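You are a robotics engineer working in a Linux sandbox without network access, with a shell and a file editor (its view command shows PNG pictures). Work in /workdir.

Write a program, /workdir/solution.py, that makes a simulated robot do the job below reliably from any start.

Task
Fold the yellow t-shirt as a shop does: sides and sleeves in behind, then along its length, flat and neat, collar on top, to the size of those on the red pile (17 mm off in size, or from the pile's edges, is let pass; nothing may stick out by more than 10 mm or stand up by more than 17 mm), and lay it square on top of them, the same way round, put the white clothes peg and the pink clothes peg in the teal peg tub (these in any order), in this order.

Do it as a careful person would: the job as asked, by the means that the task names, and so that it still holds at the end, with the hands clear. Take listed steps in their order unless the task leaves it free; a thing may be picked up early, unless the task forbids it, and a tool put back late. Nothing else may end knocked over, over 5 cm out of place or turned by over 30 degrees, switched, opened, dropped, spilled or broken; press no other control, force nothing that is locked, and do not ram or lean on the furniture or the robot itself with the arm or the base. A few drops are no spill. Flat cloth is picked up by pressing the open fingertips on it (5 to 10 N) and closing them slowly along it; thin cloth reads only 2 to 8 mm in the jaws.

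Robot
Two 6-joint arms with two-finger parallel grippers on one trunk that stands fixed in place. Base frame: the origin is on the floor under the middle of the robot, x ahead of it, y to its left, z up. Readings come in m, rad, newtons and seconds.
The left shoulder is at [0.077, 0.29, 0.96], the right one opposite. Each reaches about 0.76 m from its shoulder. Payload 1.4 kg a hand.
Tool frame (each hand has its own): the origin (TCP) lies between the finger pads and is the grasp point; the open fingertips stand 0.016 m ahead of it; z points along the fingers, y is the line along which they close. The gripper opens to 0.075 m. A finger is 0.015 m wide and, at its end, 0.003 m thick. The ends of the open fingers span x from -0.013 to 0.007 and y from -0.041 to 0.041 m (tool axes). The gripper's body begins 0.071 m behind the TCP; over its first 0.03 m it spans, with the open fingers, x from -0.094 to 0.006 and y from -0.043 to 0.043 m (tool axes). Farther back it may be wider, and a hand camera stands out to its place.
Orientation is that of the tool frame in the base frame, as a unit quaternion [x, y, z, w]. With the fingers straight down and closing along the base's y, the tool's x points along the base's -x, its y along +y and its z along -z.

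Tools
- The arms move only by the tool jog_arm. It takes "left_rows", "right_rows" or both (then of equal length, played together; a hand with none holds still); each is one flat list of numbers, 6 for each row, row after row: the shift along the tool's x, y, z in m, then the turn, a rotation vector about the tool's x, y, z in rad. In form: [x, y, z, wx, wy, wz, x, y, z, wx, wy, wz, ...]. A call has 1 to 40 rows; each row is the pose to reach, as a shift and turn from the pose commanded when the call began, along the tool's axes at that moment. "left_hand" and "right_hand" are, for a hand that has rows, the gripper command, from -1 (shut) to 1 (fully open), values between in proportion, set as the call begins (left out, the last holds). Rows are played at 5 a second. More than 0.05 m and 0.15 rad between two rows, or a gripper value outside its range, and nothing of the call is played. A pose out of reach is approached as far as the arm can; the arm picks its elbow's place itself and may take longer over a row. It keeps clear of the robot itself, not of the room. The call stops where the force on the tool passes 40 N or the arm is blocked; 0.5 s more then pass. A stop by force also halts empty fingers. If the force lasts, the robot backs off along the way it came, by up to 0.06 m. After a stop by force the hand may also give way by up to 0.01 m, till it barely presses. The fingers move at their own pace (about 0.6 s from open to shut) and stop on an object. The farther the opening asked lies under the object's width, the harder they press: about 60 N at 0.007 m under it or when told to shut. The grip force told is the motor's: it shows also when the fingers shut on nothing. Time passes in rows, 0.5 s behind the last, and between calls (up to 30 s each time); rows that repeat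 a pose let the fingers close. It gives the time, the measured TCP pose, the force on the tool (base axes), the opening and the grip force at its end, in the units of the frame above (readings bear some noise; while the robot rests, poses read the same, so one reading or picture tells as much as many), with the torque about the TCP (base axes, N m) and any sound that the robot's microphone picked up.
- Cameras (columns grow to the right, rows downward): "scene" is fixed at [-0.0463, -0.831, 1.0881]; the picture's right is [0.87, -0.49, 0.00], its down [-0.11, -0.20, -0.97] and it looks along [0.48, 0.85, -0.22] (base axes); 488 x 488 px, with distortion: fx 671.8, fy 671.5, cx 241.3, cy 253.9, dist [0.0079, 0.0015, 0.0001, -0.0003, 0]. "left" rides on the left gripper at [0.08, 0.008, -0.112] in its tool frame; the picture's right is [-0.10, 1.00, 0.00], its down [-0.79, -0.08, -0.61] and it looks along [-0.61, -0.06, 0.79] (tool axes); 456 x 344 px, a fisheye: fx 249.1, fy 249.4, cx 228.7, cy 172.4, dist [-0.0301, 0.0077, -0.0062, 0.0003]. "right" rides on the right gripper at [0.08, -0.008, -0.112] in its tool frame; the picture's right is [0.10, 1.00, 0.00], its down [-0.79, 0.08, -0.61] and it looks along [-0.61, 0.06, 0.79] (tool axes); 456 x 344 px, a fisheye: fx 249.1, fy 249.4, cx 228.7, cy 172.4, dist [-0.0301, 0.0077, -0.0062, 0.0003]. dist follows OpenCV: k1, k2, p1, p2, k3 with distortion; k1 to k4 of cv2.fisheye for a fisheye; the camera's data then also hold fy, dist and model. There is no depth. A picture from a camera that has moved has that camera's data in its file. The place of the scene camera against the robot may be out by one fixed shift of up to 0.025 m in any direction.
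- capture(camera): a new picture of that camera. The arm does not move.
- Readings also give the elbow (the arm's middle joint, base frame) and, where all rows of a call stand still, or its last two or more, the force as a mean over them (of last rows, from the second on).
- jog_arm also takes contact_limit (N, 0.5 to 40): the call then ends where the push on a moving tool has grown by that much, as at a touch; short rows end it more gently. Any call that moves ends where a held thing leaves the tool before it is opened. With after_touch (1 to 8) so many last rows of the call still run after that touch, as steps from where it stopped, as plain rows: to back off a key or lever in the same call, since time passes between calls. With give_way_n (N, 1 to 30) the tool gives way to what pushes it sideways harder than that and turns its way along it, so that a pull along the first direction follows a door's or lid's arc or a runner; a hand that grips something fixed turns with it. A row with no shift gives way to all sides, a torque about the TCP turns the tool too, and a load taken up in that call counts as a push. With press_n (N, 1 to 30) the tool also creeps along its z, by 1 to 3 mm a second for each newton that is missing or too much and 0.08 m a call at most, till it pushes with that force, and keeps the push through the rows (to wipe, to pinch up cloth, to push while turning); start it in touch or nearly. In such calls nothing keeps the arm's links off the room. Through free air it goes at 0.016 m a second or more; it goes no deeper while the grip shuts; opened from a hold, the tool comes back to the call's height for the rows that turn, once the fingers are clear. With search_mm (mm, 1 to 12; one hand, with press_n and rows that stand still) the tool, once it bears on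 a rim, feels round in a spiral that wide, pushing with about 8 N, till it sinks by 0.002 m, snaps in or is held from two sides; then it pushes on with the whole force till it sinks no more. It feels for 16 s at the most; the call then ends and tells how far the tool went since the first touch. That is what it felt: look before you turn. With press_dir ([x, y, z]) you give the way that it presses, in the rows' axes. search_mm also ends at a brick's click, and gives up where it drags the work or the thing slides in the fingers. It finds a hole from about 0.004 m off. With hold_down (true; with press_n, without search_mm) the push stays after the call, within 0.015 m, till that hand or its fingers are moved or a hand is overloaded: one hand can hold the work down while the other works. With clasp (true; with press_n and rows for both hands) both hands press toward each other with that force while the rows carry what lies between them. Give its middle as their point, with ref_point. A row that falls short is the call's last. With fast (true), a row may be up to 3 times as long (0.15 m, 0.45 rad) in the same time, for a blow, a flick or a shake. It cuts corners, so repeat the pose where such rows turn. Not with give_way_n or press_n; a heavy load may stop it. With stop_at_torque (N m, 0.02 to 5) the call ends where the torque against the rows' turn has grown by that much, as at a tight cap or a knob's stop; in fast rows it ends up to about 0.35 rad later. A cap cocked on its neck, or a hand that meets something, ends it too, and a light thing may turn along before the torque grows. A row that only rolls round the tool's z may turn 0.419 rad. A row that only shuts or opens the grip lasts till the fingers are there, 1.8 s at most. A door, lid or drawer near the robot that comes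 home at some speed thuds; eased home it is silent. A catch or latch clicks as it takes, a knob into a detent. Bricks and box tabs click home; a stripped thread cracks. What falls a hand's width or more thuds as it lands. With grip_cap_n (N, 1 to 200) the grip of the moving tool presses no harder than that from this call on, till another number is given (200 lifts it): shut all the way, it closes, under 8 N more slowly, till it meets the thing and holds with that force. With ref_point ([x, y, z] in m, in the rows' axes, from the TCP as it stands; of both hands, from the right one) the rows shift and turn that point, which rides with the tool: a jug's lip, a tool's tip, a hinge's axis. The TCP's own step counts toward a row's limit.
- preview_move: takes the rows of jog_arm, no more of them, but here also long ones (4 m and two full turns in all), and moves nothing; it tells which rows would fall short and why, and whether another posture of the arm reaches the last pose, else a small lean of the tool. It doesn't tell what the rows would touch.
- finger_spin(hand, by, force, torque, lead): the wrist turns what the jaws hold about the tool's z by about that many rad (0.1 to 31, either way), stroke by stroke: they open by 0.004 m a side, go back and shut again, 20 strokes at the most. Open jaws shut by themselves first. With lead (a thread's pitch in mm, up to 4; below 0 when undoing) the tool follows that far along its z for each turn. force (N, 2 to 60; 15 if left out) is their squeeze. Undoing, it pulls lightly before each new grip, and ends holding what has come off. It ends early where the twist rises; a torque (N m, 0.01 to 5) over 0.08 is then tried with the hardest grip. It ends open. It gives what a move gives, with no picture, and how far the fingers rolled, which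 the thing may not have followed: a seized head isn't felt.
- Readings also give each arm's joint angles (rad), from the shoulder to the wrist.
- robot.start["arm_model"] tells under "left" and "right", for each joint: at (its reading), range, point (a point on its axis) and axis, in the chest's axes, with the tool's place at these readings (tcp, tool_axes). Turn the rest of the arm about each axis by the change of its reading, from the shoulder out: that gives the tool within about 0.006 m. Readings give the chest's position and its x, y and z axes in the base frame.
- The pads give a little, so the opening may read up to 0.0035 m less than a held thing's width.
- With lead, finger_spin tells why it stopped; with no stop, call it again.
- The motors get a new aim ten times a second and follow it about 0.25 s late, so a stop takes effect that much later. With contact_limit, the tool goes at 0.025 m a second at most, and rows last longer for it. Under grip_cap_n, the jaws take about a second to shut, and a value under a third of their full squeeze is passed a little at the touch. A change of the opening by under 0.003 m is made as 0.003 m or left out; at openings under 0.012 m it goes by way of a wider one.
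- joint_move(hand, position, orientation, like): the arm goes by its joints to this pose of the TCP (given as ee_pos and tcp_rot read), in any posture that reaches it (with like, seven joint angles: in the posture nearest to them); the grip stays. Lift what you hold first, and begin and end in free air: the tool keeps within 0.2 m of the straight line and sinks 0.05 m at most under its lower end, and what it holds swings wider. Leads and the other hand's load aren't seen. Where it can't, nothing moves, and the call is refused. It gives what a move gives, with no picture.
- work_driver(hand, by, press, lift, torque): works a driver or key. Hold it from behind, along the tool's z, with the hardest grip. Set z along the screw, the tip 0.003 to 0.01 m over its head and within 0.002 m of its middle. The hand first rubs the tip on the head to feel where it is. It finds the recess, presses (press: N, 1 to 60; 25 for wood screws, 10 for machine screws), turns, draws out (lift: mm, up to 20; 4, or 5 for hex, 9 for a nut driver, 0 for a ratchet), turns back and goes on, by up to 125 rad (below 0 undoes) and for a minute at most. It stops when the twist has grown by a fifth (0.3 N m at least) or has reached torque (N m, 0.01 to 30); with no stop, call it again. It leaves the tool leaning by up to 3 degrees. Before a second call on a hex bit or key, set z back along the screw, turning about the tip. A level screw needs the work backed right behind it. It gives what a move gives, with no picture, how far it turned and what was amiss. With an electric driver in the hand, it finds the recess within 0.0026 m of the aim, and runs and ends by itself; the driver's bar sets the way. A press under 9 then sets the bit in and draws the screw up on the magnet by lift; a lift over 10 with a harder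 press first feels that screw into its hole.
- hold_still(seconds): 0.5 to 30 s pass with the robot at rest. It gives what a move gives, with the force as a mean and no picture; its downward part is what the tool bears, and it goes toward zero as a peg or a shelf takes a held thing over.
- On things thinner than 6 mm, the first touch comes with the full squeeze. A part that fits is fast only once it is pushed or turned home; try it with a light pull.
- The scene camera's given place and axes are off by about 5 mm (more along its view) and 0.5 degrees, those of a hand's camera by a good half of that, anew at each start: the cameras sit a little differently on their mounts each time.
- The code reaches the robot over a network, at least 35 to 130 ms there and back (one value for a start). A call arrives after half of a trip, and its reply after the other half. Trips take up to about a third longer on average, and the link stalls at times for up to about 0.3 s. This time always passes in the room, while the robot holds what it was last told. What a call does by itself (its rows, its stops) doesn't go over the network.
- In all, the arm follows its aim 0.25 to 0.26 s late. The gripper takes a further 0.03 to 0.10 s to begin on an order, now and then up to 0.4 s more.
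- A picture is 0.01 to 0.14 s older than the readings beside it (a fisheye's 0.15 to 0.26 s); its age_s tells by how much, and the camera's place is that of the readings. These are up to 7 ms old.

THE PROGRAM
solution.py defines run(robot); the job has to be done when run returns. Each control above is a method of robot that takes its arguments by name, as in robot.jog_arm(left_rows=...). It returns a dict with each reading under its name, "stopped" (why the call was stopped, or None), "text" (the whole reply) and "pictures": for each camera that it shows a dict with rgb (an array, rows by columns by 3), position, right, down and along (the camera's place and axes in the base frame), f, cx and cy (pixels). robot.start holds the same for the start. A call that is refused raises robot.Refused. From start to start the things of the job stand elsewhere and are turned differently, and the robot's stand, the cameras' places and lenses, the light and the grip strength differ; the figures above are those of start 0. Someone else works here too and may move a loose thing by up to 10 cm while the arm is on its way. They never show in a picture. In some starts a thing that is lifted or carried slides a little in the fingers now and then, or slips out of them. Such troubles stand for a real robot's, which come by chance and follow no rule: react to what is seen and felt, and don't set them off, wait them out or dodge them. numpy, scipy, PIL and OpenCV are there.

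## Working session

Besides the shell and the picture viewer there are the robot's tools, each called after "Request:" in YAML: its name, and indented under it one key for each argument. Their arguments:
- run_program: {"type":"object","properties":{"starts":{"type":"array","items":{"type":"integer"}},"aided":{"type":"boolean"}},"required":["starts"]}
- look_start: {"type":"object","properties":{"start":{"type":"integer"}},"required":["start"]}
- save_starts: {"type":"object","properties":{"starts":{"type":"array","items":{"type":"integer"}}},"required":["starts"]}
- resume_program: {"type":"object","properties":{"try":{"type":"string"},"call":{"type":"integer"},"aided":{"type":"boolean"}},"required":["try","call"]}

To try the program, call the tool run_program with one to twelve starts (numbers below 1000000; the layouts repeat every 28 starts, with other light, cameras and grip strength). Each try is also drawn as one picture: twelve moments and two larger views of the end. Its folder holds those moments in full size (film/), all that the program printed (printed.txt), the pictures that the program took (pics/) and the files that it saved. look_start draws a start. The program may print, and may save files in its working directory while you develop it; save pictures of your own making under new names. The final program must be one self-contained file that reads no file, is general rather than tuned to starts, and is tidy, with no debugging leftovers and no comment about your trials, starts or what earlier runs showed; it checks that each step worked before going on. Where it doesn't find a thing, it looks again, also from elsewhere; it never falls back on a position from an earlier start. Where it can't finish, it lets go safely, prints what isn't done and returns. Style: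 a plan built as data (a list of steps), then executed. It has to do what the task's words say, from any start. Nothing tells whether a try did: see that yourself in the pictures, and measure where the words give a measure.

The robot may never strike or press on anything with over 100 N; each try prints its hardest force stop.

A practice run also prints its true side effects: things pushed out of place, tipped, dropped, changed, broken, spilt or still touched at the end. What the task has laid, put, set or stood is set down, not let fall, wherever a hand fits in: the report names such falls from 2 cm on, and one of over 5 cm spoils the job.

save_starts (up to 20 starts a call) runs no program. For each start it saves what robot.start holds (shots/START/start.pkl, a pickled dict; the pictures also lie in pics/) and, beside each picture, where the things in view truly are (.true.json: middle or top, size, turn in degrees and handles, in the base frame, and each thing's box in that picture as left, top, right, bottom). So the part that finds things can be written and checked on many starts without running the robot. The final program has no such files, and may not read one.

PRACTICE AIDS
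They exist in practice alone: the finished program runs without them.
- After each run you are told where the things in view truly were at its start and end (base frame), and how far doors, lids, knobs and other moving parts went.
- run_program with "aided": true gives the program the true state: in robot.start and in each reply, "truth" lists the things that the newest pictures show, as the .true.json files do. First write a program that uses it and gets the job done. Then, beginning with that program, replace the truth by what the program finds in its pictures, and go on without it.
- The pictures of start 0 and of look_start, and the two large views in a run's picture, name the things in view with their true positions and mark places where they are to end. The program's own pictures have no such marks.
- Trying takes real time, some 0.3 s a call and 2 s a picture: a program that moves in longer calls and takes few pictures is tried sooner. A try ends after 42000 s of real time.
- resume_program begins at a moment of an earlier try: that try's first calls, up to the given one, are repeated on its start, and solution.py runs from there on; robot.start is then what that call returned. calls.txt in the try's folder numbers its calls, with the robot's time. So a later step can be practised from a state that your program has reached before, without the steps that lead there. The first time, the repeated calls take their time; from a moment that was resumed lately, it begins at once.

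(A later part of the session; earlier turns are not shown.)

```bash
cd /workdir && cat src/l_*.py src/m_*.py src/y_*.py
```

```text
# ---------------------------------------------------------------- onto the pile

WEDGE = Grasp(0.072, 1.5, 0.004, 0.05, slide=0.078)
WEDGE_HEIGHT, WEDGE_LEAN, WEDGE_INSET = 0.036, 1.35, np.array([-0.028, 0.052])
TRAIL, TRAIL_LENGTH, TWIST_GAIN = -0.8, 0.2, 6.0
BOARDING, BOARDING_LENGTH = np.array([-0.093, 0.1, 0.5]), 0.24
SQUARE = np.array([(-0.5, -0.5), (0.5, -0.5), (0.5, 0.5), (-0.5, 0.5)])


class Haul:
    """The way on which the packet, held at `hold` and trailing behind it like a cart, comes to lie square on the pile.

    It boards the pile corner over corner, for an edge that met the pile broadside would push it. The fingers point
    `entry` to the left of the packet's width, and at first by `twist` more.
    """

    def __init__(self, scene, arm, frame, hold, entry, twist=0.0):
        self.scene, self.arm, self.hold, self.entry, self.twist = scene, arm, hold, entry, twist
        self.start = Frame(frame(hold), frame.turn)
        self.distance = norm(scene.pile(hold) - frame(hold)) + 0.001
        limits = np.array([1.5, 0.6, 0.6] + [1.35] * 5)
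        tries = [least_squares(self.faults, [self.distance * (1 + swerve / 2), 0, 0, swerve, 0, 0, 0, 0], x_scale=[0.1, 0.3, 0.3] + [1] * 5,
                               bounds=(np.r_[0, -limits[1:]], limits), max_nfev=40) for swerve in (0.0, 1.0)]
        best = min(tries, key=lambda result: result.cost)
        self.cost, self.length, (self.places, self.turns, self.pointings) = best.cost, best.x[0], self.trace(best.x)

    def trace(self, controls):
        """From its length, the hand's twists and the steering: the hold's places, the packet's turns, the hand's turns."""
        shares = np.linspace(0, 1, 25)
        steps = controls[0] * np.diff(shares, prepend=0)
        twists = np.interp(shares, (0, 0.2, 0.5, 0.75, 1), (self.twist, *controls[[1, 1, 2]], controls[2] / 3))
        twists = self.twist + (twists - self.twist) * min(self.distance / 0.08, 1)
        steering = np.interp(shares, np.linspace(0, 1, 5), controls[3:])
        turns = self.start.turn + np.cumsum(steps * (np.sin(steering) / TRAIL_LENGTH + TWIST_GAIN * twists))
        places = self.start.origin + np.cumsum((steps * heading(turns + TRAIL + steering)).T, 0)
        return places, turns, turns + self.entry + twists

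    def faults(self, controls):
        pile, block = self.scene.pile, self.scene.things["pile"]
        places, turns, pointings = self.trace(controls)
        corners = np.array([Frame(places, turns)(corner - self.hold) for corner in SQUARE * FOLDED])
        room = self.scene.room(corners.reshape(-1, 2), "pile").reshape(4, -1)
        early = np.minimum(block.gap(corners) - 0.01, 0).min(0) * np.clip(block.gap(places) / 0.03, 0, 1)
        poses = np.c_[pile.local(places), wrap(turns - pile.turn)]
        boarding = [np.interp(controls[0] - BOARDING_LENGTH, np.linspace(0, controls[0], len(poses)), v) for v in poses.T]
        return np.r_[(corners[:, -1] - pile(SQUARE * FOLDED)).ravel() / 0.006,
                     (boarding - BOARDING) / [0.025, 0.025, 0.08] * (self.distance > 0.2), early / 0.02,
                     controls / [0.3, 0.25, 0.2, 1.3, 1.2, 1.1, 1.0, 0.9], np.diff(controls[3:]) / 1.5,
                     np.maximum(self.arm.distance(places - 0.18 * heading(pointings).T) - 0.56, 0) / 0.015,
                     np.minimum(room - np.minimum(room[:, :1], 0.01), 0).min(0) / 0.03]

    def ways(self, short=0.0):
        """The way of the hand till `short` before its end."""
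        along = np.r_[0, np.cumsum(norm(np.diff(self.places, axis=0)))]
        gaps = np.minimum.accumulate(self.scene.things["pile"].gap(self.places))
        heights = np.interp(gaps, (0.05, 0.11), (PILE_HEIGHT, 0.0))
        heights *= np.interp(along[-1] - along, (0.12, 0.22), (1.0, 1.33))
        heights = np.minimum(heights, along + PILE_HEIGHT * (gaps[0] < 0.0 or self.distance < 0.15))
        count = max((along <= along[-1] - short + 1e-6).sum(), 2)
        self.expected = Frame(Frame(self.places, self.turns)[count - 1](-self.hold), self.turns[count - 1])
        return ways_through({self.arm: [station(place, WEDGE_HEIGHT + height, pointing, 0.1, WEDGE_LEAN, 0.1) for
                                        place, height, pointing in zip(self.places[:count], heights, self.pointings)]}, 0.015)


class Stacker:
    """Takes the right corner of the fold between level fingers and draws the packet over the table and onto the pile."""

    def __init__(self, rig, scene, hands, eyes, folder):
        self.rig, self.scene, self.hands, self.eyes, self.folder = rig, scene, hands, eyes, folder

    def watch(self, arm, hold, expected):
        """Where the held packet lies, by those parts of its rim that the other hand's camera sees far from the hold."""
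        views = self.rig.look_at(arm.partner, expected(disc(-0.25 * hold, 0.13)), 1)
        sight = self.eyes.sight(views, expected.origin, PILE_HEIGHT + 0.014)
        if sight is None:
            return expected
        outline, packet = sight.outline, self.folder.packet
        rim = packet.outline.part(norm(packet.outline.points - packet.frame(hold)) > 0.11, packet.frame)
        fits = [outline.refine(rim, Frame(Frame(expected(hold), turn)(-hold), turn), 0.04, 0.01)
                for turn in expected.turn + np.array([0.0, -0.25, 0.25])]
        frame = max(fits, key=lambda fit: outline.agreement(rim, fit, 0.01))
        return frame if outline.agreement(rim, frame, 0.01) > 0.45 and norm(frame(hold) - expected(hold)) < 0.045 else expected

    def draw(self, arm, frame):
        """Goes in ever shorter legs, each planned anew from where the packet is seen to be."""
        entry = wrap(angle_of(arm.aimed_pose()[1][:, 2]) - frame.turn)
        for short in (0.085, 0.045, 0.02, 0.008, 0.0):
            place, tool = arm.aimed_pose()
            hold = frame.local(place[:2])
            haul = Haul(self.scene, arm, frame, hold, entry, wrap(angle_of(tool[:, 2]) - entry - frame.turn))
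            if haul.length < short + 0.004:
                continue
            course = Course(haul.ways(short), self.scene.blocks())
            if course.fault > 12 or not self.hands.follow(course):
                raise Trouble("the folded shirt could not be drawn onto the pile")
            if short:
                frame = self.watch(arm, hold, haul.expected)
                entry -= np.clip(frame.turn - haul.expected.turn, -0.2, 0.2) * (short > 0.04)

    def stack(self):
        self.scene.find_pile()
        packet = self.folder.measure(self.folder.packet.frame, 0.0)
        hold = packet.size * SQUARE[1] + WEDGE_INSET
        hauls = [Haul(self.scene, arm, packet.frame, hold, ALONG + askew)
                 for askew in (0.15, -0.1, -0.35) for arm in self.rig.arms]
        hauls.sort(key=lambda haul: haul.cost - 4 * haul.entry + 3 * haul.arm.sign)
        course = self.folder.take((haul.ways() for haul in hauls), WEDGE)
        arm = course.arms[0]
        try:
            self.draw(arm, packet.frame)
        finally:
            self.hands.let_go([arm], WEDGE.release, WEDGE.slide)
        self.check(self.folder.measure(self.scene.pile, PILE_HEIGHT))

    def check(self, packet):
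        rim = self.scene.pile.local(packet.outline.points)
        if abs(np.r_[rim.max(0), -rim.min(0)] - np.tile(FOLDED / 2, 2)).max() > 0.017:
            raise Trouble("the folded shirt does not lie square on the pile")


# ---------------------------------------------------------------- the pegs

PEG_GRASP = Grasp(0.045, 0.0, 0.006, 0.03)


class Pegs:
    """Moves the clothes pegs out of the shirt's way, and later into their tub."""

    def __init__(self, rig, scene, hands):
        self.rig, self.scene, self.hands = rig, scene, hands

    @staticmethod
    def ways(arm, peg, place, turn, height):
        closing = peg.turn + np.pi / 2
        swing = arm.bearing(place) - arm.bearing(peg.centre)
        final = closing + swing + wrap(turn - peg.turn - swing, np.pi)
        stops = ((peg.centre, 0.0, closing, 0.06), (peg.centre, 0.08, closing, 0.3), (place, 0.08, final, 0.15),
                 (place, height, final, 0.1))
        return ways_through({arm: [station(*stop, tilt=0.4) for stop in stops]}, np.array([0.02, 0.035, 0.013]))

    def shift(self, name, options, may_lower=lambda view: True):
        """Takes the peg along the first of the ways that can be followed; True if it was set down at its end."""
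        hands = self.hands
        course = hands.plan(options, PEG_GRASP, name)
        if course is None:
            raise Trouble(f"the {name} is out of reach")
        if not hands.take(course):
            return False
        arm, places = course.arms[0], course.ways[0].places
        overhead = np.flatnonzero(norm(places[:, :2] - places[-1, :2]) < 0.001)[0]
        arrived = hands.follow(course, overhead) and may_lower(self.rig.snap(arm)) and hands.follow(course)
        if not arrived and arm.width > HOLDS_CLOTH:
            hands.advance(course, HOLD_ROW)
        self.scene.survey.places[name] = arm.pose()[0][:2]
        hands.let_go([arm], PEG_GRASP.release)
        return arrived

    def intrusion(self, places):
        """How far these places lie within the part of the table that the shirt needs."""
        along = left_of(heading(self.scene.survey.table[0]))
        return (places - self.scene.pile.origin) @ along

    def parking(self, name, peg):
        """Ways to free spots beside the pile or the tub."""
        scene = self.scene
        spots = scene.spots(0.01, np.arange(0, np.pi, 0.2))
        spots = spots[(self.intrusion(spots.origin) < 0.2) & (scene.survey.margin(spots.origin) > 0.03)]
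        rim = ((-0.04, 0), (0.04, 0), (0, -0.035), (0, 0.035), (0, 0), *itertools.product((-0.03, 0.03), (-0.015, 0.015)))
        room = np.min([scene.room(spots(x, y), name) for x, y in rim], 0)
        cost = worry(-self.intrusion(spots.origin), 0.04) + worry(room - 0.012, 0.008)
        for arm in self.rig.by_distance(scene.things["tub"].centre):
            reach = arm.spare_pinch(spots.origin, spots.turn + np.pi / 2, 0.0)
            costs = np.where((room > 0.004) & (reach > 0), cost + worry(reach - 0.02, 0.01), np.inf)
            for _ in range(4):
                if np.isfinite(costs).any():
                    spot = spots[costs.argmin()]
                    costs[(norm(spots.origin - spot.origin) < 0.03) & (abs(spots.turn - spot.turn) < 0.7)] = np.inf
                    yield self.ways(arm, peg, spot.origin, spot.turn, 0.002)

    def clear_away(self, name):
        """Lays the peg down where the shirt will not sweep over it."""
        moved = False
        for _ in range(5):
            peg = self.scene.locate(name)
            if self.intrusion(peg.centre) < (0.1 if moved else 0.0):
                return
            moved = self.shift(name, self.parking(name, peg))
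        raise Trouble(f"the {name} could not be moved aside")

    def contents(self, tub):
        """Where in the tub the pegs that it holds are seen."""
        grid = Grid(tub.centre, 0.07, 0.001)
        view = next(self.rig.look_round(self.rig.by_distance(tub.centre)[0], disc(tub.centre, 0.07), 1))
        colours, places = Colours(rectify(view, grid, 0.015)[0]), grid.all_places()
        found = {name: places[colours.in_tub[name] & (tub.gap(places) < -0.004)] for name in PEGS}
        return {name: seen.mean(0) for name, seen in found.items() if len(seen) > 150}

    def into_tub(self, peg, tub, contents):
        """Ways into the emptier half of the tub, the deepest first."""
        inside = Frame(tub.centre, tub.turn)
        half = inside(0.0, -np.copysign(0.01, sum(inside.local(place)[1] for place in contents.values())))
        for height in (0.01, 0.02, 0.035, 0.05):
            for arm in self.rig.by_distance(tub.centre):
                nearer = inside(np.clip(inside.local(arm.base[:2]), [-0.012, -0.008], [0.012, 0.008]))
                for place in (half, nearer):
                    yield self.ways(arm, peg, place, tub.turn, height)

    def tub_is_below(self, view):
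        tub = self.scene.things["tub"]
        around = on_plane(disc(tub.centre, 0.06), 0.03)
        at = np.clip(view.pixels(around[tub.gap(around[:, :2]) < 0]), 0, [455, 343]).astype(int)[:, ::-1]
        seen = clear_pixels(view.arm.side, False)[tuple(at.T)]
        return seen.sum() < 8 or Colours(view.image()).table[tuple(at[seen].T)].mean() < 0.3

    def put_in_tub(self, name):
        for _ in range(6):
            tub = self.scene.locate("tub")
            contents = self.contents(tub)
            if name in contents:
                del self.scene.things[name]
                return
            self.shift(name, self.into_tub(self.scene.locate(name), tub, contents), self.tub_is_below)
        raise Trouble(f"the {name} could not be put into the tub")


# ---------------------------------------------------------------- the plan

MOST_FRESH_STARTS, MOST_MISSES = 8, 2


class Step:
    """One step of the plan. If it fails and `again` names an earlier step, the plan goes on from there."""

    def __init__(self, name, action, *arguments, again=None):
        self.name, self.action, self.arguments, self.again = name, action, arguments, again


def make_plan(rig):
    scene = Scene(rig)
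    hands, eyes = Hands(rig, scene), Eyes(rig, scene)
    pegs = Pegs(rig, scene, hands)
    spreader = Spreader(rig, scene, hands, eyes)
    folder = Folder(rig, scene, hands, eyes, spreader)
    stacker = Stacker(rig, scene, hands, eyes, folder)
    spread = "spread the shirt"
    return [Step("find the things", scene.explore),
            *(Step(f"move the {peg} aside", pegs.clear_away, peg) for peg in PEGS),
            Step(spread, spreader.spread),
            Step("fold in the first side", folder.fold_first_side, again=spread),
            Step("fold in the second side", folder.fold_second_side, again=spread),
            Step("fold in the second sleeve", folder.fold_second_sleeve, again=spread),
            Step("fold it along its length", folder.fold_length, again=spread),
            Step("lay it on the pile", stacker.stack, again=spread),
            *(Step(f"put the {peg} in the tub", pegs.put_in_tub, peg) for peg in PEGS)]


def execute(plan):
    """Does the steps in their order; gives those that are not done."""
    names, index, fresh_starts, misses = [step.name for step in plan], 0, 0, 0
    while index < len(plan):
        step = plan[index]
        try:
            step.action(*step.arguments)
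            index, misses = index + 1, 0
        except Trouble as trouble:
            print(f"{step.name}: {trouble}")
            if isinstance(trouble, Miss) and misses < MOST_MISSES:
                misses += 1
            elif step.again and fresh_starts < MOST_FRESH_STARTS:
                index, fresh_starts, misses = names.index(step.again), fresh_starts + 1, 0
            else:
                break
    return names[index:]


def run(robot):
    rig = Rig(robot)
    left_undone = execute(make_plan(rig))
    for arm in rig.arms:
        rig.rest(arm)
    print("Not done: " + ", ".join(left_undone) if left_undone else "Done.")
```

```bash
cd /workdir && cat src/b_*.py; sed -n 1,75p src/d_*.py
```

```text
# ---------------------------------------------------------------- pictures

HAND_OUTLINE_SHUT = np.array([(230, 122), (268, 175), (302, 228), (308, 248), (356, 244), (370, 300), (325, 344),
                              (140, 344), (118, 295), (126, 240), (160, 236), (195, 170)])
HAND_OUTLINE_OPEN = np.array([(165, 130), (184, 145), (186, 258), (228, 258), (232, 234), (285, 230), (281, 130),
                              (298, 120), (330, 160), (375, 200), (408, 245), (365, 305), (325, 344), (150, 344),
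                              (105, 295), (68, 245)])


def camera_axes(picture):
    u, _, v = np.linalg.svd(np.array([picture["right"], picture["down"], picture["along"]], float).T)
    return u @ v


def clear_pixels(side, shut):
    """The part of a hand camera's picture that its own gripper does not cover."""
    mask = np.zeros((344, 456), np.uint8)
    cv2.circle(mask, (228, 172), 250, 1, -1)
    cv2.rectangle(mask, (0, 0), (455, 343), 0, 5)
    cv2.fillPoly(mask, [HAND_OUTLINE_SHUT if shut else HAND_OUTLINE_OPEN], 0)
    return (mask if side == "left" else mask[:, ::-1]) > 0


class Lens:
    """A fisheye lens."""

    def __init__(self, picture):
        self.focal = np.array([picture["f"], picture["fy"]], float)
        self.centre = np.array([picture["cx"], picture["cy"]], float)
        self.k = np.array(picture["dist"], float)

    def stretch(self, angle):
        t, k = angle * angle, self.k
        return 1 + t * (k[0] + t * (k[1] + t * (k[2] + t * k[3])))

    def pixels(self, local):
        r = np.hypot(local[..., 0], local[..., 1]) + 1e-12
        angle = np.minimum(np.arctan2(r, local[..., 2]), 1.4)
        return local[..., :2] * (angle * self.stretch(angle) / r)[..., None] * self.focal + self.centre

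    def rays(self, pixels):
        xy = (np.asarray(pixels, float) - self.centre) / self.focal
        angle = r = norm(xy) + 1e-12
        for _ in range(5):
            angle = r / self.stretch(angle)
        return np.concatenate([xy * (np.sin(angle) / r)[..., None], np.cos(angle)[..., None]], -1)


class Colours:
    """Masks of the things' colours in a white-balanced image."""

    def __init__(self, image):
        self.smooth = cv2.GaussianBlur(image, (0, 0), 0.7) + 4
        red = np.log(self.smooth[..., 0] / self.smooth[..., 1])
        blue = np.log(self.smooth[..., 2] / self.smooth[..., 1])
        light = self.smooth.mean(2)
        self.table = (blue - red > 0.3) & (blue > 0.12) & (red < -0.08) & (red > -0.42) & (light > 30)
        level = np.median(light[self.table]) if self.table.any() else 110
        self.shirt = (blue < -0.4) & (red > 0.02) & (red < 0.12 - 0.26 * blue)
        self.print = (blue < -0.3) & (red > 0.17 - 0.26 * blue)
        self.things = {"white peg": (light > 1.3 * level) & (abs(red) < 0.13) & (abs(blue) < 0.15),
                       "pink peg": (red > 0.12) & (blue > 0.08),
                       "tub": red < -0.55,
                       "pile": (red > 0.27) & (blue > -0.04)}
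        self.in_tub = {"white peg": (light > level) & (abs(red) < 0.16) & (abs(blue + 0.04) < 0.15), "pink peg": red > 0.2}


class View:
    """A hand camera's picture, placed by the arm's present calibration."""

    def __init__(self, arm, rgb):
        self.arm, self.rgb, self.lens = arm, rgb, arm.lens
        self.q, self.way, self.shut = arm.read.copy(), arm.way.copy(), arm.width < 0.03
        self.nudge = np.zeros(6)
        self.place()

    def place(self):
        position, axes = self.arm.camera_at(self.q, self.way)
        self.position, self.axes = position + self.nudge[:3], rot_of(self.nudge[3:]) @ axes

    def clear(self):
        return clear_pixels(self.arm.side, self.shut)

    def image(self):
        """The picture, white-balanced on the grey body of the gripper."""
        grey = self.rgb[305:, 180:280].reshape(-1, 3).mean(0) + 4
        return (self.rgb * np.clip(grey[1] / grey, 0.87, 1.15)).astype(np.float32)

    def pixels(self, points):
        return self.lens.pixels((points - self.position) @ self.axes)

    def ground(self, pixels, height=0.0):
        rays = self.lens.rays(pixels) @ self.axes.T
        reach = (TABLE + height - self.position[2]) / np.minimum(rays[..., 2], -1e-3)
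        return self.position[:2] + rays[..., :2] * reach[..., None]


class Grid:
    """A square raster on the table, seen from above: x runs up its rows and y to the left."""

    def __init__(self, centre, half, cell):
        self.centre, self.cell, self.size = np.asarray(centre, float)[:2], cell, 2 * int(half / cell) + 1

    def places(self, pixels):
        return self.centre - (np.asarray(pixels, float)[..., ::-1] - self.size // 2) * self.cell

    def pixels(self, places):
        return ((self.centre - np.asarray(places)[..., :2]) / self.cell + self.size // 2)[..., ::-1]

    def all_places(self):
        return self.places(np.stack(np.meshgrid(np.arange(self.size), np.arange(self.size)), -1))

    def sample(self, raster, places):
        at = np.clip(np.round(self.pixels(places)).astype(int), 0, self.size - 1)
        return raster[at[..., 1], at[..., 0]]


def rectify(view, grid, height):
    """A view laid out on the grid, and how good it is at each place."""
    points = on_plane(grid.all_places(), height)
    at = view.pixels(points).astype(np.float32)
    inside = np.minimum(cv2.distanceTransform(view.clear().astype(np.uint8), cv2.DIST_L2, 3) / 10, 1)
    offset = view.position - points
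    quality = cv2.remap(inside, at, None, cv2.INTER_LINEAR) * offset[..., 2]**2 / norm(offset)**3
    return cv2.remap(view.image(), at, None, cv2.INTER_CUBIC).clip(0), quality


def top_view(views, grid, height):
    """The views merged on the grid with their exposures matched, and where any of them sees."""
    merged, weights = np.zeros((grid.size, grid.size, 3)), np.zeros((grid.size, grid.size))
    for view in views:
        image, quality = rectify(view, grid, height)
        shared = (quality > 0.3) & (weights > 0.3**10)
        if shared.sum() > 200:
            image *= np.median(merged[shared].sum(1) / (image[shared].sum(1) + 1))
        weights += quality**10
        merged += (image - merged) * (quality**10 / (weights + 1e-40))[..., None]
    return merged.astype(np.float32), weights > 1e-20


# ---------------------------------------------------------------- survey and calibration

# name: height of its middle, least and greatest area seen from above, share of table around it, weight
LANDMARKS = {"white peg": (0.0115, 4e-4, 3e-3, 0.7, 1.0), "pink peg": (0.0075, 4e-4, 3e-3, 0.7, 1.0),
             "tub": (0.023, 5e-3, 2.5e-2, 0.4, 0.5), "pile": (0.021, 3e-2, 8e-2, 0.4, 0.3)}


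def find_landmarks(view, colours, strictness=1.0):
    """Outlines, on the table, of the things that this view shows whole."""
    clear, found = view.clear(), {}
    for name, (height, least, most, surround, _) in LANDMARKS.items():
        mask = cv2.morphologyEx(colours.things[name].astype(np.uint8), cv2.MORPH_CLOSE, np.ones((5, 5)))
        for contour in sorted(cv2.findContours(mask, cv2.RETR_EXTERNAL, cv2.CHAIN_APPROX_NONE)[0], key=len):
            pixels = contour[:, 0]
            if len(pixels) < 25 or not clear[pixels[:, 1], pixels[:, 0]].all():
                continue
            outline = cv2.convexHull(view.ground(pixels, height).astype(np.float32))[:, 0]
            if not least < cv2.contourArea(outline) < most or norm(outline.mean(0) - [0.5, 0.0]) > 0.7:
                continue
            body = cv2.fillConvexPoly(np.zeros_like(mask), cv2.convexHull(contour), 1)
            ring = cv2.dilate(body, np.ones((13, 13))) > cv2.dilate(body, np.ones((7, 7)))
            if colours.table[ring].mean() > surround * strictness:
                found[name] = outline
    return found


def centroid(outline):
    m = cv2.moments(np.float32(outline) * 1000)
    return np.array([m["m10"], m["m01"]]) / m["m00"] / 1000


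def find_table_edge(view, colours):
    """Pixels on the rim of the table."""
    labels, _ = ndimage.label(ndimage.binary_opening(colours.table, iterations=2))
    table = ((np.bincount(labels.ravel()) > 1500)[labels] & (labels > 0)).astype(np.uint8)
    if not table.any():
        return np.zeros((0, 2))
    pixels = np.vstack([c[:, 0] for c in cv2.findContours(table, cv2.RETR_EXTERNAL, cv2.CHAIN_APPROX_NONE)[0]])
    places = view.ground(pixels)
    far = norm(places - view.position[:2])
    hull = cv2.convexHull(places[far < max(1.5, far.min() + 0.1)].astype(np.float32))
    things = colours.shirt | colours.things["tub"] | colours.things["pile"]
    usable = view.clear() & (cv2.dilate(things.astype(np.uint8), np.ones((11, 11))) == 0)
    kept = np.flatnonzero((far < 0.9) & usable[pixels[:, 1], pixels[:, 0]])[::6]
    pixels = pixels[[i for i in kept if cv2.pointPolygonTest(hull, places[i].tolist(), True) < 0.012]]
    if not len(pixels):
        return np.zeros((0, 2))
    slope = np.stack(np.gradient(cv2.GaussianBlur(table.astype(np.float32), (0, 0), 3))[::-1], -1)
    normals, steps = unit(slope[pixels[:, 1], pixels[:, 0]]), np.arange(-4, 4.1, 0.5)
    across = (pixels[:, None] + normals[:, None] * steps[:, None]).astype(np.float32)
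    profile = cv2.remap(colours.smooth, across, None, cv2.INTER_LINEAR, borderMode=cv2.BORDER_REPLICATE)
    change = (np.diff(profile, axis=1)**2).sum(2)**2 + 1e-9
    return pixels + normals * (change @ (steps[1:] - 0.25) / change.sum(1))[:, None]


class Survey:
    """Fits the table's edges, the things on it and both arms' errors to many views at once."""

    def __init__(self, rig):
        self.rig, self.views = rig, []
        self.table = None  # turn, front edge, right edge, back edge, thickness
        self.places = {}

    def add(self, view):
        colours = Colours(view.image())
        view.rim = view.lens.rays(find_table_edge(view, colours))
        view.marks = {name: unit((above(centroid(outline), LANDMARKS[name][0]) - view.position) @ view.axes)
                      for name, outline in find_landmarks(view, colours).items()}
        self.views.append(view)

    def guess(self):
        for name, (height, *_) in LANDMARKS.items():
            seen = [v.ground(v.lens.pixels(v.marks[name]), height) for v in self.views if name in v.marks]
            if seen:
                self.places[name] = np.median(seen, axis=0)
```

```bash
cd /workdir && cat dev/spyshirt.py dev/off.py dev/ed.py dev/build.sh dev/st.sh
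```

```text
STORE = []; WALL = 2300; LAST = [None]
def keys(sc):
    T = SPY.truth
    if 'yellow t-shirt' not in T: return None
    if 'folded red t-shirt' not in T: return None
    if 'shift' not in vars(SPY):
        SPY.turn = np.mean([a.error[0] for a in sc.rig.arms]); SPY.shift = sc.pile.origin - rot_z(SPY.turn)[:2, :2] @ np.array(T['folded red t-shirt']['centre'][:2])
    t = T['yellow t-shirt']; return np.array(t['own_corners'] + [t['neck'], t['centre']]) @ rot_z(SPY.turn).T + np.r_[SPY.shift, -TABLE]
_tv = top_view
def top_view(views, grid, height):
    r = _tv(views, grid, height); top_view.last = (views, grid, height, r[0]); return r
NOTE = ['']
def _look(eyes, sight, *a):
    if LAST[0] is top_view.last[0][0].rgb: return
    LAST[0] = top_view.last[0][0].rgb
    if time.time() - SPY.t0 > WALL and NOTE[0] in ('end', 'ends', 'middle', 'side', 'hem'): raise KeyboardInterrupt
    views, g, h, img = top_view.last; K = keys(eyes.scene); img = img.copy(); o = sight.outline
    STORE.append(dict(views=pack(views), K=K, c=o.centre, h=h, note=NOTE[0], truth=dict(SPY.truth))); pickle.dump(STORE, open('looks.pkl', 'wb')); n = len(STORE)
    text = '%d/%d %s' % (START, n, NOTE[0])
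    if K is not None:
        for i, k in enumerate(K[:5]):
            u = tuple(g.pixels(k).astype(int)); cv2.circle(img, u, 2, (255, 0, 0), -1); cv2.putText(img, 'hHsSn'[i], u, 0, .6, (255, 0, 0), 1)
        text += ' h%.0f' % (1000 * (SPY.truth['yellow t-shirt']['top_z'] - TABLE))
    mid = g.pixels((o.points.min(0) + o.points.max(0)) / 2); half = 190 if np.ptp(o.points, axis=0).max() > .33 else 120
    img = cv2.resize(cv2.getRectSubPix(img.clip(0, 255).astype(np.uint8), (2 * half, 2 * half), tuple(mid.tolist())), (380, 380), interpolation=cv2.INTER_CUBIC)
    cv2.putText(img, text, (5, 20), 0, .7, (255, 255, 255), 2); save('look%02d' % n, img); L('look', n, NOTE[0], round(o.area, 3), o.centre, text.split()[-1])
    if NOTE[0] in ('its_length', 'the_pile'):
        for cam in ('scene',): save('side%02d' % n, np.array(SPY.capture(camera=cam)['pictures'][cam]['rgb']))
        y, r = (SPY.truth.get(t) for t in ('yellow t-shirt', 'folded red t-shirt'))
        if y and r:
            f = Frame(r['centre'][:2], np.radians(r['yaw'])); f = Frame(f.origin, eyes.scene.pile.turn + wrap(f.turn - eyes.scene.pile.turn, np.pi))
            L('  truth', (f.local(np.array(y['corners'] + [y['neck'], y['centre']])[:, :2]) * 1000).round().astype(int).tolist())
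watch(Eyes, 'look', _look)
watch(Sight, 'pose', lambda s, f: L('  pose', f.origin, round(f.turn % 6.283, 2), 'up' * bool(s.face_up(f)), [round(s.shows(p, f), 2).item() for p in (COLLAR, FLANKS[1], FLANKS[-1], BODY)]))
_moves = Spreader.moves
def _m(s, *a):
    for m in _moves(s, *a): NOTE[0] = m[0]; L(' try', m[0], *[g.place for g in m[1].values()]); yield m
Spreader.moves = _m
watch(Lay, 'ways', lambda s, r, g, f, *a: L('  lay', f.origin, round(float(f.turn), 2)))
watch(Strip, '__init__', lambda s, r, *a: L('  strip', (s.sides.T * 1000).round().astype(int).tolist(), s.length, 'collar', s.collar, 'hem', s.farthest(-1, -1), 'tip', s.farthest(-1, .1), s.frame.origin, s.frame.turn))
watch(Packet, '__init__', lambda s, r, *a: L('  packet', s.size, s.frame.origin, s.frame.turn))
def MM(v): return (np.array(v) * 1000).round().astype(int).tolist()
_check = Stacker.check
def check(s, p):
    P = s.scene.pile; rim = P.local(p.outline.points); L('  RESULT', MM(p.size), MM(P.local(p.frame.origin)), round(wrap(p.frame.turn - P.turn), 3), 'over r,c,l,f', MM(np.r_[rim.max(0), -rim.min(0)] - np.tile(FOLDED / 2, 2))); return _check(s, p)
Stacker.check = check
watch(Eyes, 'sight', lambda s, r, *a: setattr(Eyes, 'last', r))
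watch(Stacker, 'watch', lambda s, f, a, *o: (Eyes.last and _look(s.eyes, Eyes.last)) or L(f is not o[-1],'  seen', MM(s.scene.pile.local(f.origin)), round(wrap(f.turn - s.scene.pile.turn), 3), 'hold', MM(f.local(a.aimed_pose()[0][:2])), 'hand', MM(s.scene.pile.local(a.aimed_pose()[0][:2])), round(wrap(angle_of(a.pose()[1][:, 2]) - s.scene.pile.turn - ALONG), 3)))
def _haul(h, r, short=0.):
    P = h.scene.pile; L('  haul', h.arm.side[0], round(h.entry - ALONG, 2), 'cost %.1f' % h.cost, 'from', MM(P.local(h.places[0])), round(wrap(h.turns[0] - P.turn), 2), 'tw', (h.pointings - h.turns - h.entry)[[0, 12]].round(2), 'expect', MM(P.local(h.expected.origin)), round(wrap(h.expected.turn - P.turn), 3), 'end', MM(P.local(h.places[-1])), round(wrap(h.turns[-1] - P.turn), 3))
    w = r[h.arm]; STORE[-1]['haul'] = dict(places=P.local(w.places[:, :2]), point=w.closing - P.turn, turn=h.turns[0] - P.turn, entry=h.entry, pile=(P.origin, P.turn))
watch(Haul, 'ways', _haul)
_run, _plan = run, make_plan
def print(*a): L('PRINT', *a)
def make_plan(rig):
    plan = _plan(rig)
    for st in plan:
        def act(*a, st=st, f=st.action):
            L('STEP', st.name); NOTE[0] = '_'.join(st.name.split()[-2:]); f(*a)
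            if f.__name__ in ('explore', 'clear_away'): keep_scene(getattr(f.__self__, 'scene', f.__self__))
        st.action = act
    return plan
def run(robot):
    global SPY
    SPY = Spy(robot)
    try: _run(SPY)
    except KeyboardInterrupt: L('PRINT wall')
    except Exception: L('CRASH', traceback.format_exc()[-900:]); builtins.print('CRASH')
# offline access to the sources and to saved looks
import glob,pickle,os,sys
exec(''.join(open(f).read() for f in sorted(glob.glob('/workdir/src/[a-y]_*.py'))))
def save(name, img): cv2.imwrite('/workdir/pics/'+name + '.png', np.clip(img[..., ::-1], 0, 255).astype(np.uint8))
_S=pickle.load(open('/workdir/shots/0/start.pkl','rb'))
ARMS={s:Arm(s,_S) for s in ('left','right')}
def views_of(look):
    out=[]
    for t in look['views']:
        v=View(ARMS[t[0]],t[1] if t[1].ndim==3 else cv2.imdecode(t[1],1)[...,::-1]); v.position,v.axes,v.shut=t[2:5]; out.append(v)
    return out
def looks(run): return pickle.load(open(glob.glob('/workdir/runs/'+run.rstrip('/')+'/looks.pkl')[0],'rb'))
def survey_of(n):
    D=pickle.load(open('/workdir/dev/sv/%d.pkl'%n,'rb'))
    for s,e in zip(('left','right'),D['errors']): ARMS[s]=Arm(s,D['start']); ARMS[s].error=e
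    return D
def tile(ims,cols):
    ims=list(ims)
    while len(ims)%cols: ims.append(0*ims[0])
    return np.vstack([np.hstack(ims[i:i+cols]) for i in range(0,len(ims),cols)])
class _Robot: start=_S
_RIG=[]
def scene_of(n):
    if not _RIG: _RIG.append(Rig(_Robot))
    sc=Scene(_RIG[0]); D = pickle.load(open('/workdir/dev/scene/%d.pkl' % n, 'rb')); sc.rig.left.error, sc.rig.right.error = D['errors']; sc.survey.table, sc.survey.places, sc.shirt = D['table'], D['places'], disc(D['heap'], .17)
    sc.pile = Frame(*D['pile']); sc.things = {k: Block(**b) for k, b in D['things'].items()}
    for a in sc.rig.arms: a.aim=a.rest_joints()
    return sc
def draw_scene(sc,g):
    P=g.all_places(); im=np.zeros(P.shape[:2]+(3,),np.uint8); im[sc.survey.margin(P)>0]=(60,80,110)
    for k,b in list(sc.things.items())+[('t',TRUNK[0])]: im[b.gap(P)<0]={'pile':(190,50,50),'tub':(0,150,130)}.get(k,(130,130,130))
    for a in sc.rig.arms: cv2.circle(im,tuple(g.pixels(a.base).astype(int)),int(.65/g.cell),(0,160,0))
    return im
def sight_at(look,h=None):
    g=Grid(look['c'],.4,.0015); im,seen=top_view(views_of(look),g,look['h'] if h is None else h); c=Colours(im); s=Sight(Outline(ndimage.binary_opening(c.shirt&seen,iterations=2),g),c,seen); s.im=im; s.g=g; return s
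def sub(p,*pairs):
    import glob
    p=glob.glob('/workdir/'+p+'*')[0]; s=open(p).read()
    for a,b in zip(pairs[::2],pairs[1::2]):
        if isinstance(a,tuple): i=s.index(a[0]); j=s.index(a[1],i) if a[1] else len(s); s=s[:i]+b+s[j:]
        else:
            assert a in s,(p,a); s=s.replace(a,b)
    open(p,'w').write(s)
#!/bin/bash
# usage: build.sh extra files ; smoke-tests up to the first robot call
cd /workdir; cat src/[a-y]_*.py dev/hooks.py "$@" > solution.py; mkdir -p /tmp/sm_start0; cd /tmp/sm_start0
python3 - <<'P'
import runpy,pickle
class R:
    start=pickle.load(open('/workdir/shots/0/start.pkl','rb')); Refused=KeyError
    def __getattr__(s,n): print('smoke ok',n); raise SystemExit
runpy.run_path('/workdir/solution.py')['run'](R())
print(open('log.txt').read()[-900:])
P
#!/bin/bash
# one line per start of a run
cd /workdir; date; for r in $(ls -d runs/$1_* | sort -V); do echo "${r#*start}: $(grep -oP '\] look \d+ \K\S+' $r/log.txt | tr '\n' ' ')| $(grep -E 'PRINT|CRASH|Error' $r/log.txt | grep -v 'Not done' | cut -d' ' -f3- | cut -c1-90 | tr '\n' ';') stops $(grep -c '!!' $r/log.txt) $(tail -n1 $r/log.txt | cut -d' ' -f1)"; done
```

```bash
cd /workdir && cat dev/fit2.py; echo ------; cat dev/held.py; echo ------; cat dev/corners.py; echo -----; cat dev/hooks.py | cut -c1-220 | head -60; cat dev/spyon.py | cut -c1-260
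```

```text
# refit of the trailer model on hauls with truth
exec(open('/workdir/dev/off.py').read())
def rigid(A,B):
    a,b=A-A.mean(0),B-B.mean(0); return np.arctan2((a[:,0]*b[:,1]-a[:,1]*b[:,0]).sum(),(a*b).sum())
H=[]
for r in sum((sorted(glob.glob('/workdir/runs/%s_*'%x)) for x in sys.argv[1:]),[]):
    try: LK=looks(os.path.basename(r))
    except Exception: continue
    cur=None
    for i,k in enumerate(LK[:-1]):
        if 'haul' not in k: cur=None; continue
        h=k['haul']; P=Frame(*h['pile'])
        if cur is None:
            cur=dict(id=r.split('start')[-1]+'/%d'%(i+1),K0=P.local(k['K'][:,:2]),t0=wrap(h['turn']),entry=h['entry'],legs=[]); H.append(cur)
            if '046' in r: continue
        K=P.local(LK[i+1]['K'][:,:2]); t=cur['t0']+rigid(cur['K0'],K); cur['legs'].append((h['places'],wrap(h['point']-cur['entry']),t,Frame(K[5],t).local(h['places'][-1])))
def sim(p,c):
    t=c['t0']; out=[]
    for path,yaw,tt,_ in c['legs']:
        for a,b,y in zip(path[:-1],path[1:],yaw[1:]):
            v=b-a; t+=left_of(heading(t+p[0]))@v/p[1]+p[2]*(y-t)*norm(v)
        out.append(t-tt)
    return np.array(out)
r=least_squares(lambda p:np.concatenate([sim(p,c) for c in H]),[-.63,.14,2.5],loss='soft_l1',f_scale=.05); print(r.x.round(3))
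for c in H: print(c['id'],'entry %.2f'%(c['entry']-ALONG),'true',np.round([l[2] for l in c['legs']],2),'hand',np.round([l[1][-1] for l in c['legs']],2),'old',sim([TRAIL,TRAIL_LENGTH,TWIST_GAIN],c).round(2),'new',sim(r.x,c).round(2),'hold',[(l[3]*1000).round().astype(int).tolist() for l in c['legs']])
------
# held.py size cols RUN_startS/first-last ...: looks in the pile's frame, with the rim fit
exec(open('/workdir/dev/off.py').read())
ims=[]; N=int(sys.argv[1])
class O: pass
def hauls():
    for a in sys.argv[3:]:
        for r in sorted(glob.glob('/workdir/runs/'+a)):
            try: LK=looks(os.path.basename(r))
            except Exception: continue
            for i,k in enumerate(LK):
                if i and 'haul' in k and 'haul' not in LK[i-1]: first=k
                if i and 'haul' in LK[i-1]: yield int(r.split('start')[-1]),i+1,first,LK[i-1]['haul'],k
for st,i,first,h,k in hauls():
    if norm(h['places'][-1])>.2: continue
    sc=scene_of(st); P=Frame(*h['pile']); eyes=Eyes(None,sc); fo=O(); fo.packet=Packet(eyes.sight(views_of(first),first['c'],.015).outline,first['haul']['turn']+P.turn)
    g=Grid(P.origin,.3,.001); V=views_of(k); im=top_view(V[:1] if 'haul' in k else V,g,.056)[0].clip(0,255).astype(np.uint8)
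    u=np.linspace(-.18,.18,N); Q=np.stack(np.meshgrid(u-.02,.02-u),-1); m=np.float32(g.pixels(P(Q))); im=cv2.remap(im,m[...,0],m[...,1],1)
    px=lambda p:((np.array(p)*[1,-1]+[.2,.2])/.36*N).astype(np.int32); cv2.polylines(im,[px(SQUARE*FOLDED)],True,(255,255,255))
    rig=O(); rig.look_at=lambda *a:V[:1]; arm=O(); arm.partner=0; hold=np.array([.07,-.066]); t=P.turn+wrap(h['point'][-1]-first['haul']['entry'])+.1; e=Frame(Frame(P(h['places'][-1]),t)(-hold),t)
    f=Stacker(rig,sc,None,eyes,fo).watch(arm,hold,e); cv2.polylines(im,[px(P.local(f(fo.packet.frame.local(fo.packet.outline.points))))],True,(0,255,255) if f is not e else (255,0,255)); cv2.circle(im,tuple(px(h['places'][-1])),3,(0,255,0),-1)
    cv2.putText(im,'%s/%d %s %.2f'%(st,i,(P.local(f.origin)*1000).round().astype(int),wrap(f.turn-P.turn)),(3,14),0,.45,(255,255,255)); ims.append(im)
save('tmp',tile(ims,int(sys.argv[2])))
------
# corners.py RUNS..: the shoulder pinches of the length fold
exec(open('/workdir/dev/off.py').read())
import re
ims=[]
for run in sys.argv[1:]:
  for r in sorted(glob.glob('/workdir/runs/%s_*'%run)):
    t=open(r+'/log.txt').read(); LK=None
    for m in re.finditer(r'STEP fold it along its length(.*?)open from (\[.*?\])',t,re.S):
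        pre=t[:m.start()]+m.group(1).split('pinch')[0]; n=int(re.findall(r'\] look (\d+)',pre)[-1]); s=re.findall(r'strip .* (\[[^\[]*?\]) (\S+)\n',pre)[-1]
        LK=LK or looks(os.path.basename(r)); k=LK[n-1]; S=sight_at(k); st=Strip(S.outline,Frame(eval(s[0]),float(s[1])),(-1,1)); f=st.frame
        g=Grid(f(0,.36),.2,.0008); im=top_view(views_of(k),g,.008)[0].clip(0,255).astype(np.uint8); N=250
        u=np.linspace(-.12,.12,N); Q=np.stack(np.meshgrid(u,.36-u),-1); mm=np.float32(g.pixels(f(Q))); im=cv2.remap(im,mm[...,0],mm[...,1],1); px=lambda p:tuple((((np.array(p)-(0,.36))*[1,-1]+.12)/.24*N).astype(int).tolist())
        for side,edge in zip((-1,1),st.sides[-1]):
            x=edge-side*.023; top=st.points[abs(st.points[:,0]-x)<.004,1].max()-PINCH_DEPTH; p=np.array([x,top]); cv2.line(im,px(p),px(p-.046*heading(-ALONG-.7*side)),(0,0,255),2)
        w=re.findall(r'pinch True (\[.*?\])',m.group(1)); cv2.putText(im,r.split('start')[1]+' '+(w[0] if w else 'MISS '+m.group(2)),(3,14),0,.45,(255,255,255)); ims.append(im)
save('tmp',tile(ims,6))
-----
import os, time, pickle, builtins, traceback
START = int(os.getcwd().split('start')[-1].split('_')[0]) if 'start' in os.getcwd() else -1
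class Spy:
    def __init__(s, robot):
        s.r = robot; s.start = robot.start; s.Refused = robot.Refused; s.calls = 0
        if 'arm_model' not in s.start or s.start.get('time_s', 1) > 0:
            s.start = robot.hold_still(seconds=.5); s.start['pictures'] = {c: robot.capture(camera=c)['pictures'][c] for c in ('left', 'right')}; s.calls = 3
        s.last = s.start; s.truth = {}; s.t0 = time.time(); s.f = open('log.txt', 'w'); s.see(robot.start)
    def see(s, r):
        for t in r.get('truth', [])[::-1]:
            if 'centre' in t and not (t['name'].startswith('folded') and t['centre'][2] < .76) and 'brass' not in t['name']:
                o = s.truth.get(t['name']); s.truth[t['name']] = t
                if o and t['name'].endswith(('red t-shirt', 'tub')) and np.linalg.norm(np.subtract(o['centre'], t['centre'])) > .004: s.log('   MOVED', t['name'], o['centre'], t['centre'])
    def log(s, *a):
        builtins.print('[%.0f|%.0f|c%d]' % (time.time() - s.t0, s.last['time_s'], s.calls), *[np.round(x, 4 if isinstance(x, float) else 3).tolist() if isinstance(x, (np.ndarray, float)) else x for x in a], file=s.f, flu
    def __getattr__(s, n):
        def f(**k):
            r = getattr(s.r, n)(**k); s.see(r); s.calls += 1
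            if 'time_s' in r:
                s.last = r
                extra = [l for l in r['text'].split('\n') if not l.startswith(('left_', 'right_', 'chest', 'time_s', 'stops so')) and 'joints allow' not in l]
                if extra or r['stopped']: s.log('   !!', n, [e[:150] for e in extra], *[np.round(r[a + q], 2).tolist() for a in ('left', 'right') if a in (r['stopped'] or '') for q in ('_ft_force', '_joint angles')])
            elif n == 'preview_move' and 'every' not in r['text']: s.log('   ??', r['text'][:170])
            return r
        return f
def save(name, img): cv2.imwrite(name + '.png', np.clip(img[..., ::-1], 0, 255).astype(np.uint8))
SPY = None
# why(course): which constraint is worst
def why(c):
    q=np.hstack([t+np.array([a.joint_error(x) for x in t]) for a,t in c.tracks.items()]); m=abs(c.strains(q)[0])
    names=[]
    for a in c.arms: names+=[a.side[0]+':'+n for n in ['px','py','pz']+['gap%d'%i for i in range(1,10)]+['floor']+['j%d'%i for i in range(6)]+['level','lean','elbow']]
    names+=['arm%d'%i for i in range(16)]
    o=np.argsort(-m.max(0))[:3]
    return ' '.join('%s@%d=%.0f'%(names[k],m[:,k].argmax(),m[:,k].max()) for k in o)
def L(*a): SPY.log(*a)
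def watch(cls, name, tell):
    old = getattr(cls, name)
    def new(self, *a, **k):
        r = old(self, *a, **k); tell(self, r, *a, **k); return r
    setattr(cls, name, new)
def pack(V): return [(v.arm.side, cv2.imencode('.jpg', v.rgb[..., ::-1], [1, 97, cv2.IMWRITE_JPEG_SAMPLING_FACTOR, cv2.IMWRITE_JPEG_SAMPLING_FACTOR_444])[1], v.position, v.axes, v.shut, v.q, v.way) for v in V]
def mm(arms): return [round(a.width * 1000, 1) for a in arms]
watch(Course, '__init__', lambda s, r, *a: (s.grasp or not s.sound) and L('  course', ''.join(a.side[0] for a in s.arms), s.length, round(s.cost), round(s.fault, 1), why(s) * bool(s.fault > 3)))
watch(Hands, 'take', lambda s, r, c, *a: L('  pinch', r, mm(c.arms), [((a.pose()[0] - w.places[HOLD_ROW]) * 1000).round().tolist() for a, w in zip(c.arms, c.ways)]))
watch(Hands, 'follow', lambda s, r, c, *a: L('  follow', r, mm(c.arms), [((a.pose()[0] - w.places[-1]) * 1000).round().tolist() for a, w in zip(c.arms, c.ways)]))
_lg = Hands.let_go
def let_go(s, arms, *o): L('  open from', mm(arms)); _lg(s, arms, *o)
Hands.let_go = let_go
watch(Rig, 'recover', lambda s, r, a: L('  RECOVER', a.side))
watch(Scene, 'locate', lambda s, r, n: L('  at', n, r.centre, round(r.turn, 2)))
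def keep_scene(sc):
    sv = sc.survey; pickle.dump(dict(errors=[a.error for a in sc.rig.arms], table=sv.table, places=sv.places, heap=sc.shirt.mean(0), pile=(sc.pile.origin, sc.pile.turn), things={k: vars(b) for k, b in sc.things.items()}), open('/workdir/dev/scene/%d.pkl' % STA
def load_scene(sc, n):
    D = pickle.load(open('/workdir/dev/scene/%d.pkl' % n, 'rb')); sc.rig.left.error, sc.rig.right.error = D['errors']; sc.survey.table, sc.survey.places, sc.shirt = D['table'], D['places'], disc(D['heap'], .17)
    sc.pile = Frame(*D['pile']); sc.things = {k: Block(**b) for k, b in D['things'].items()}
```

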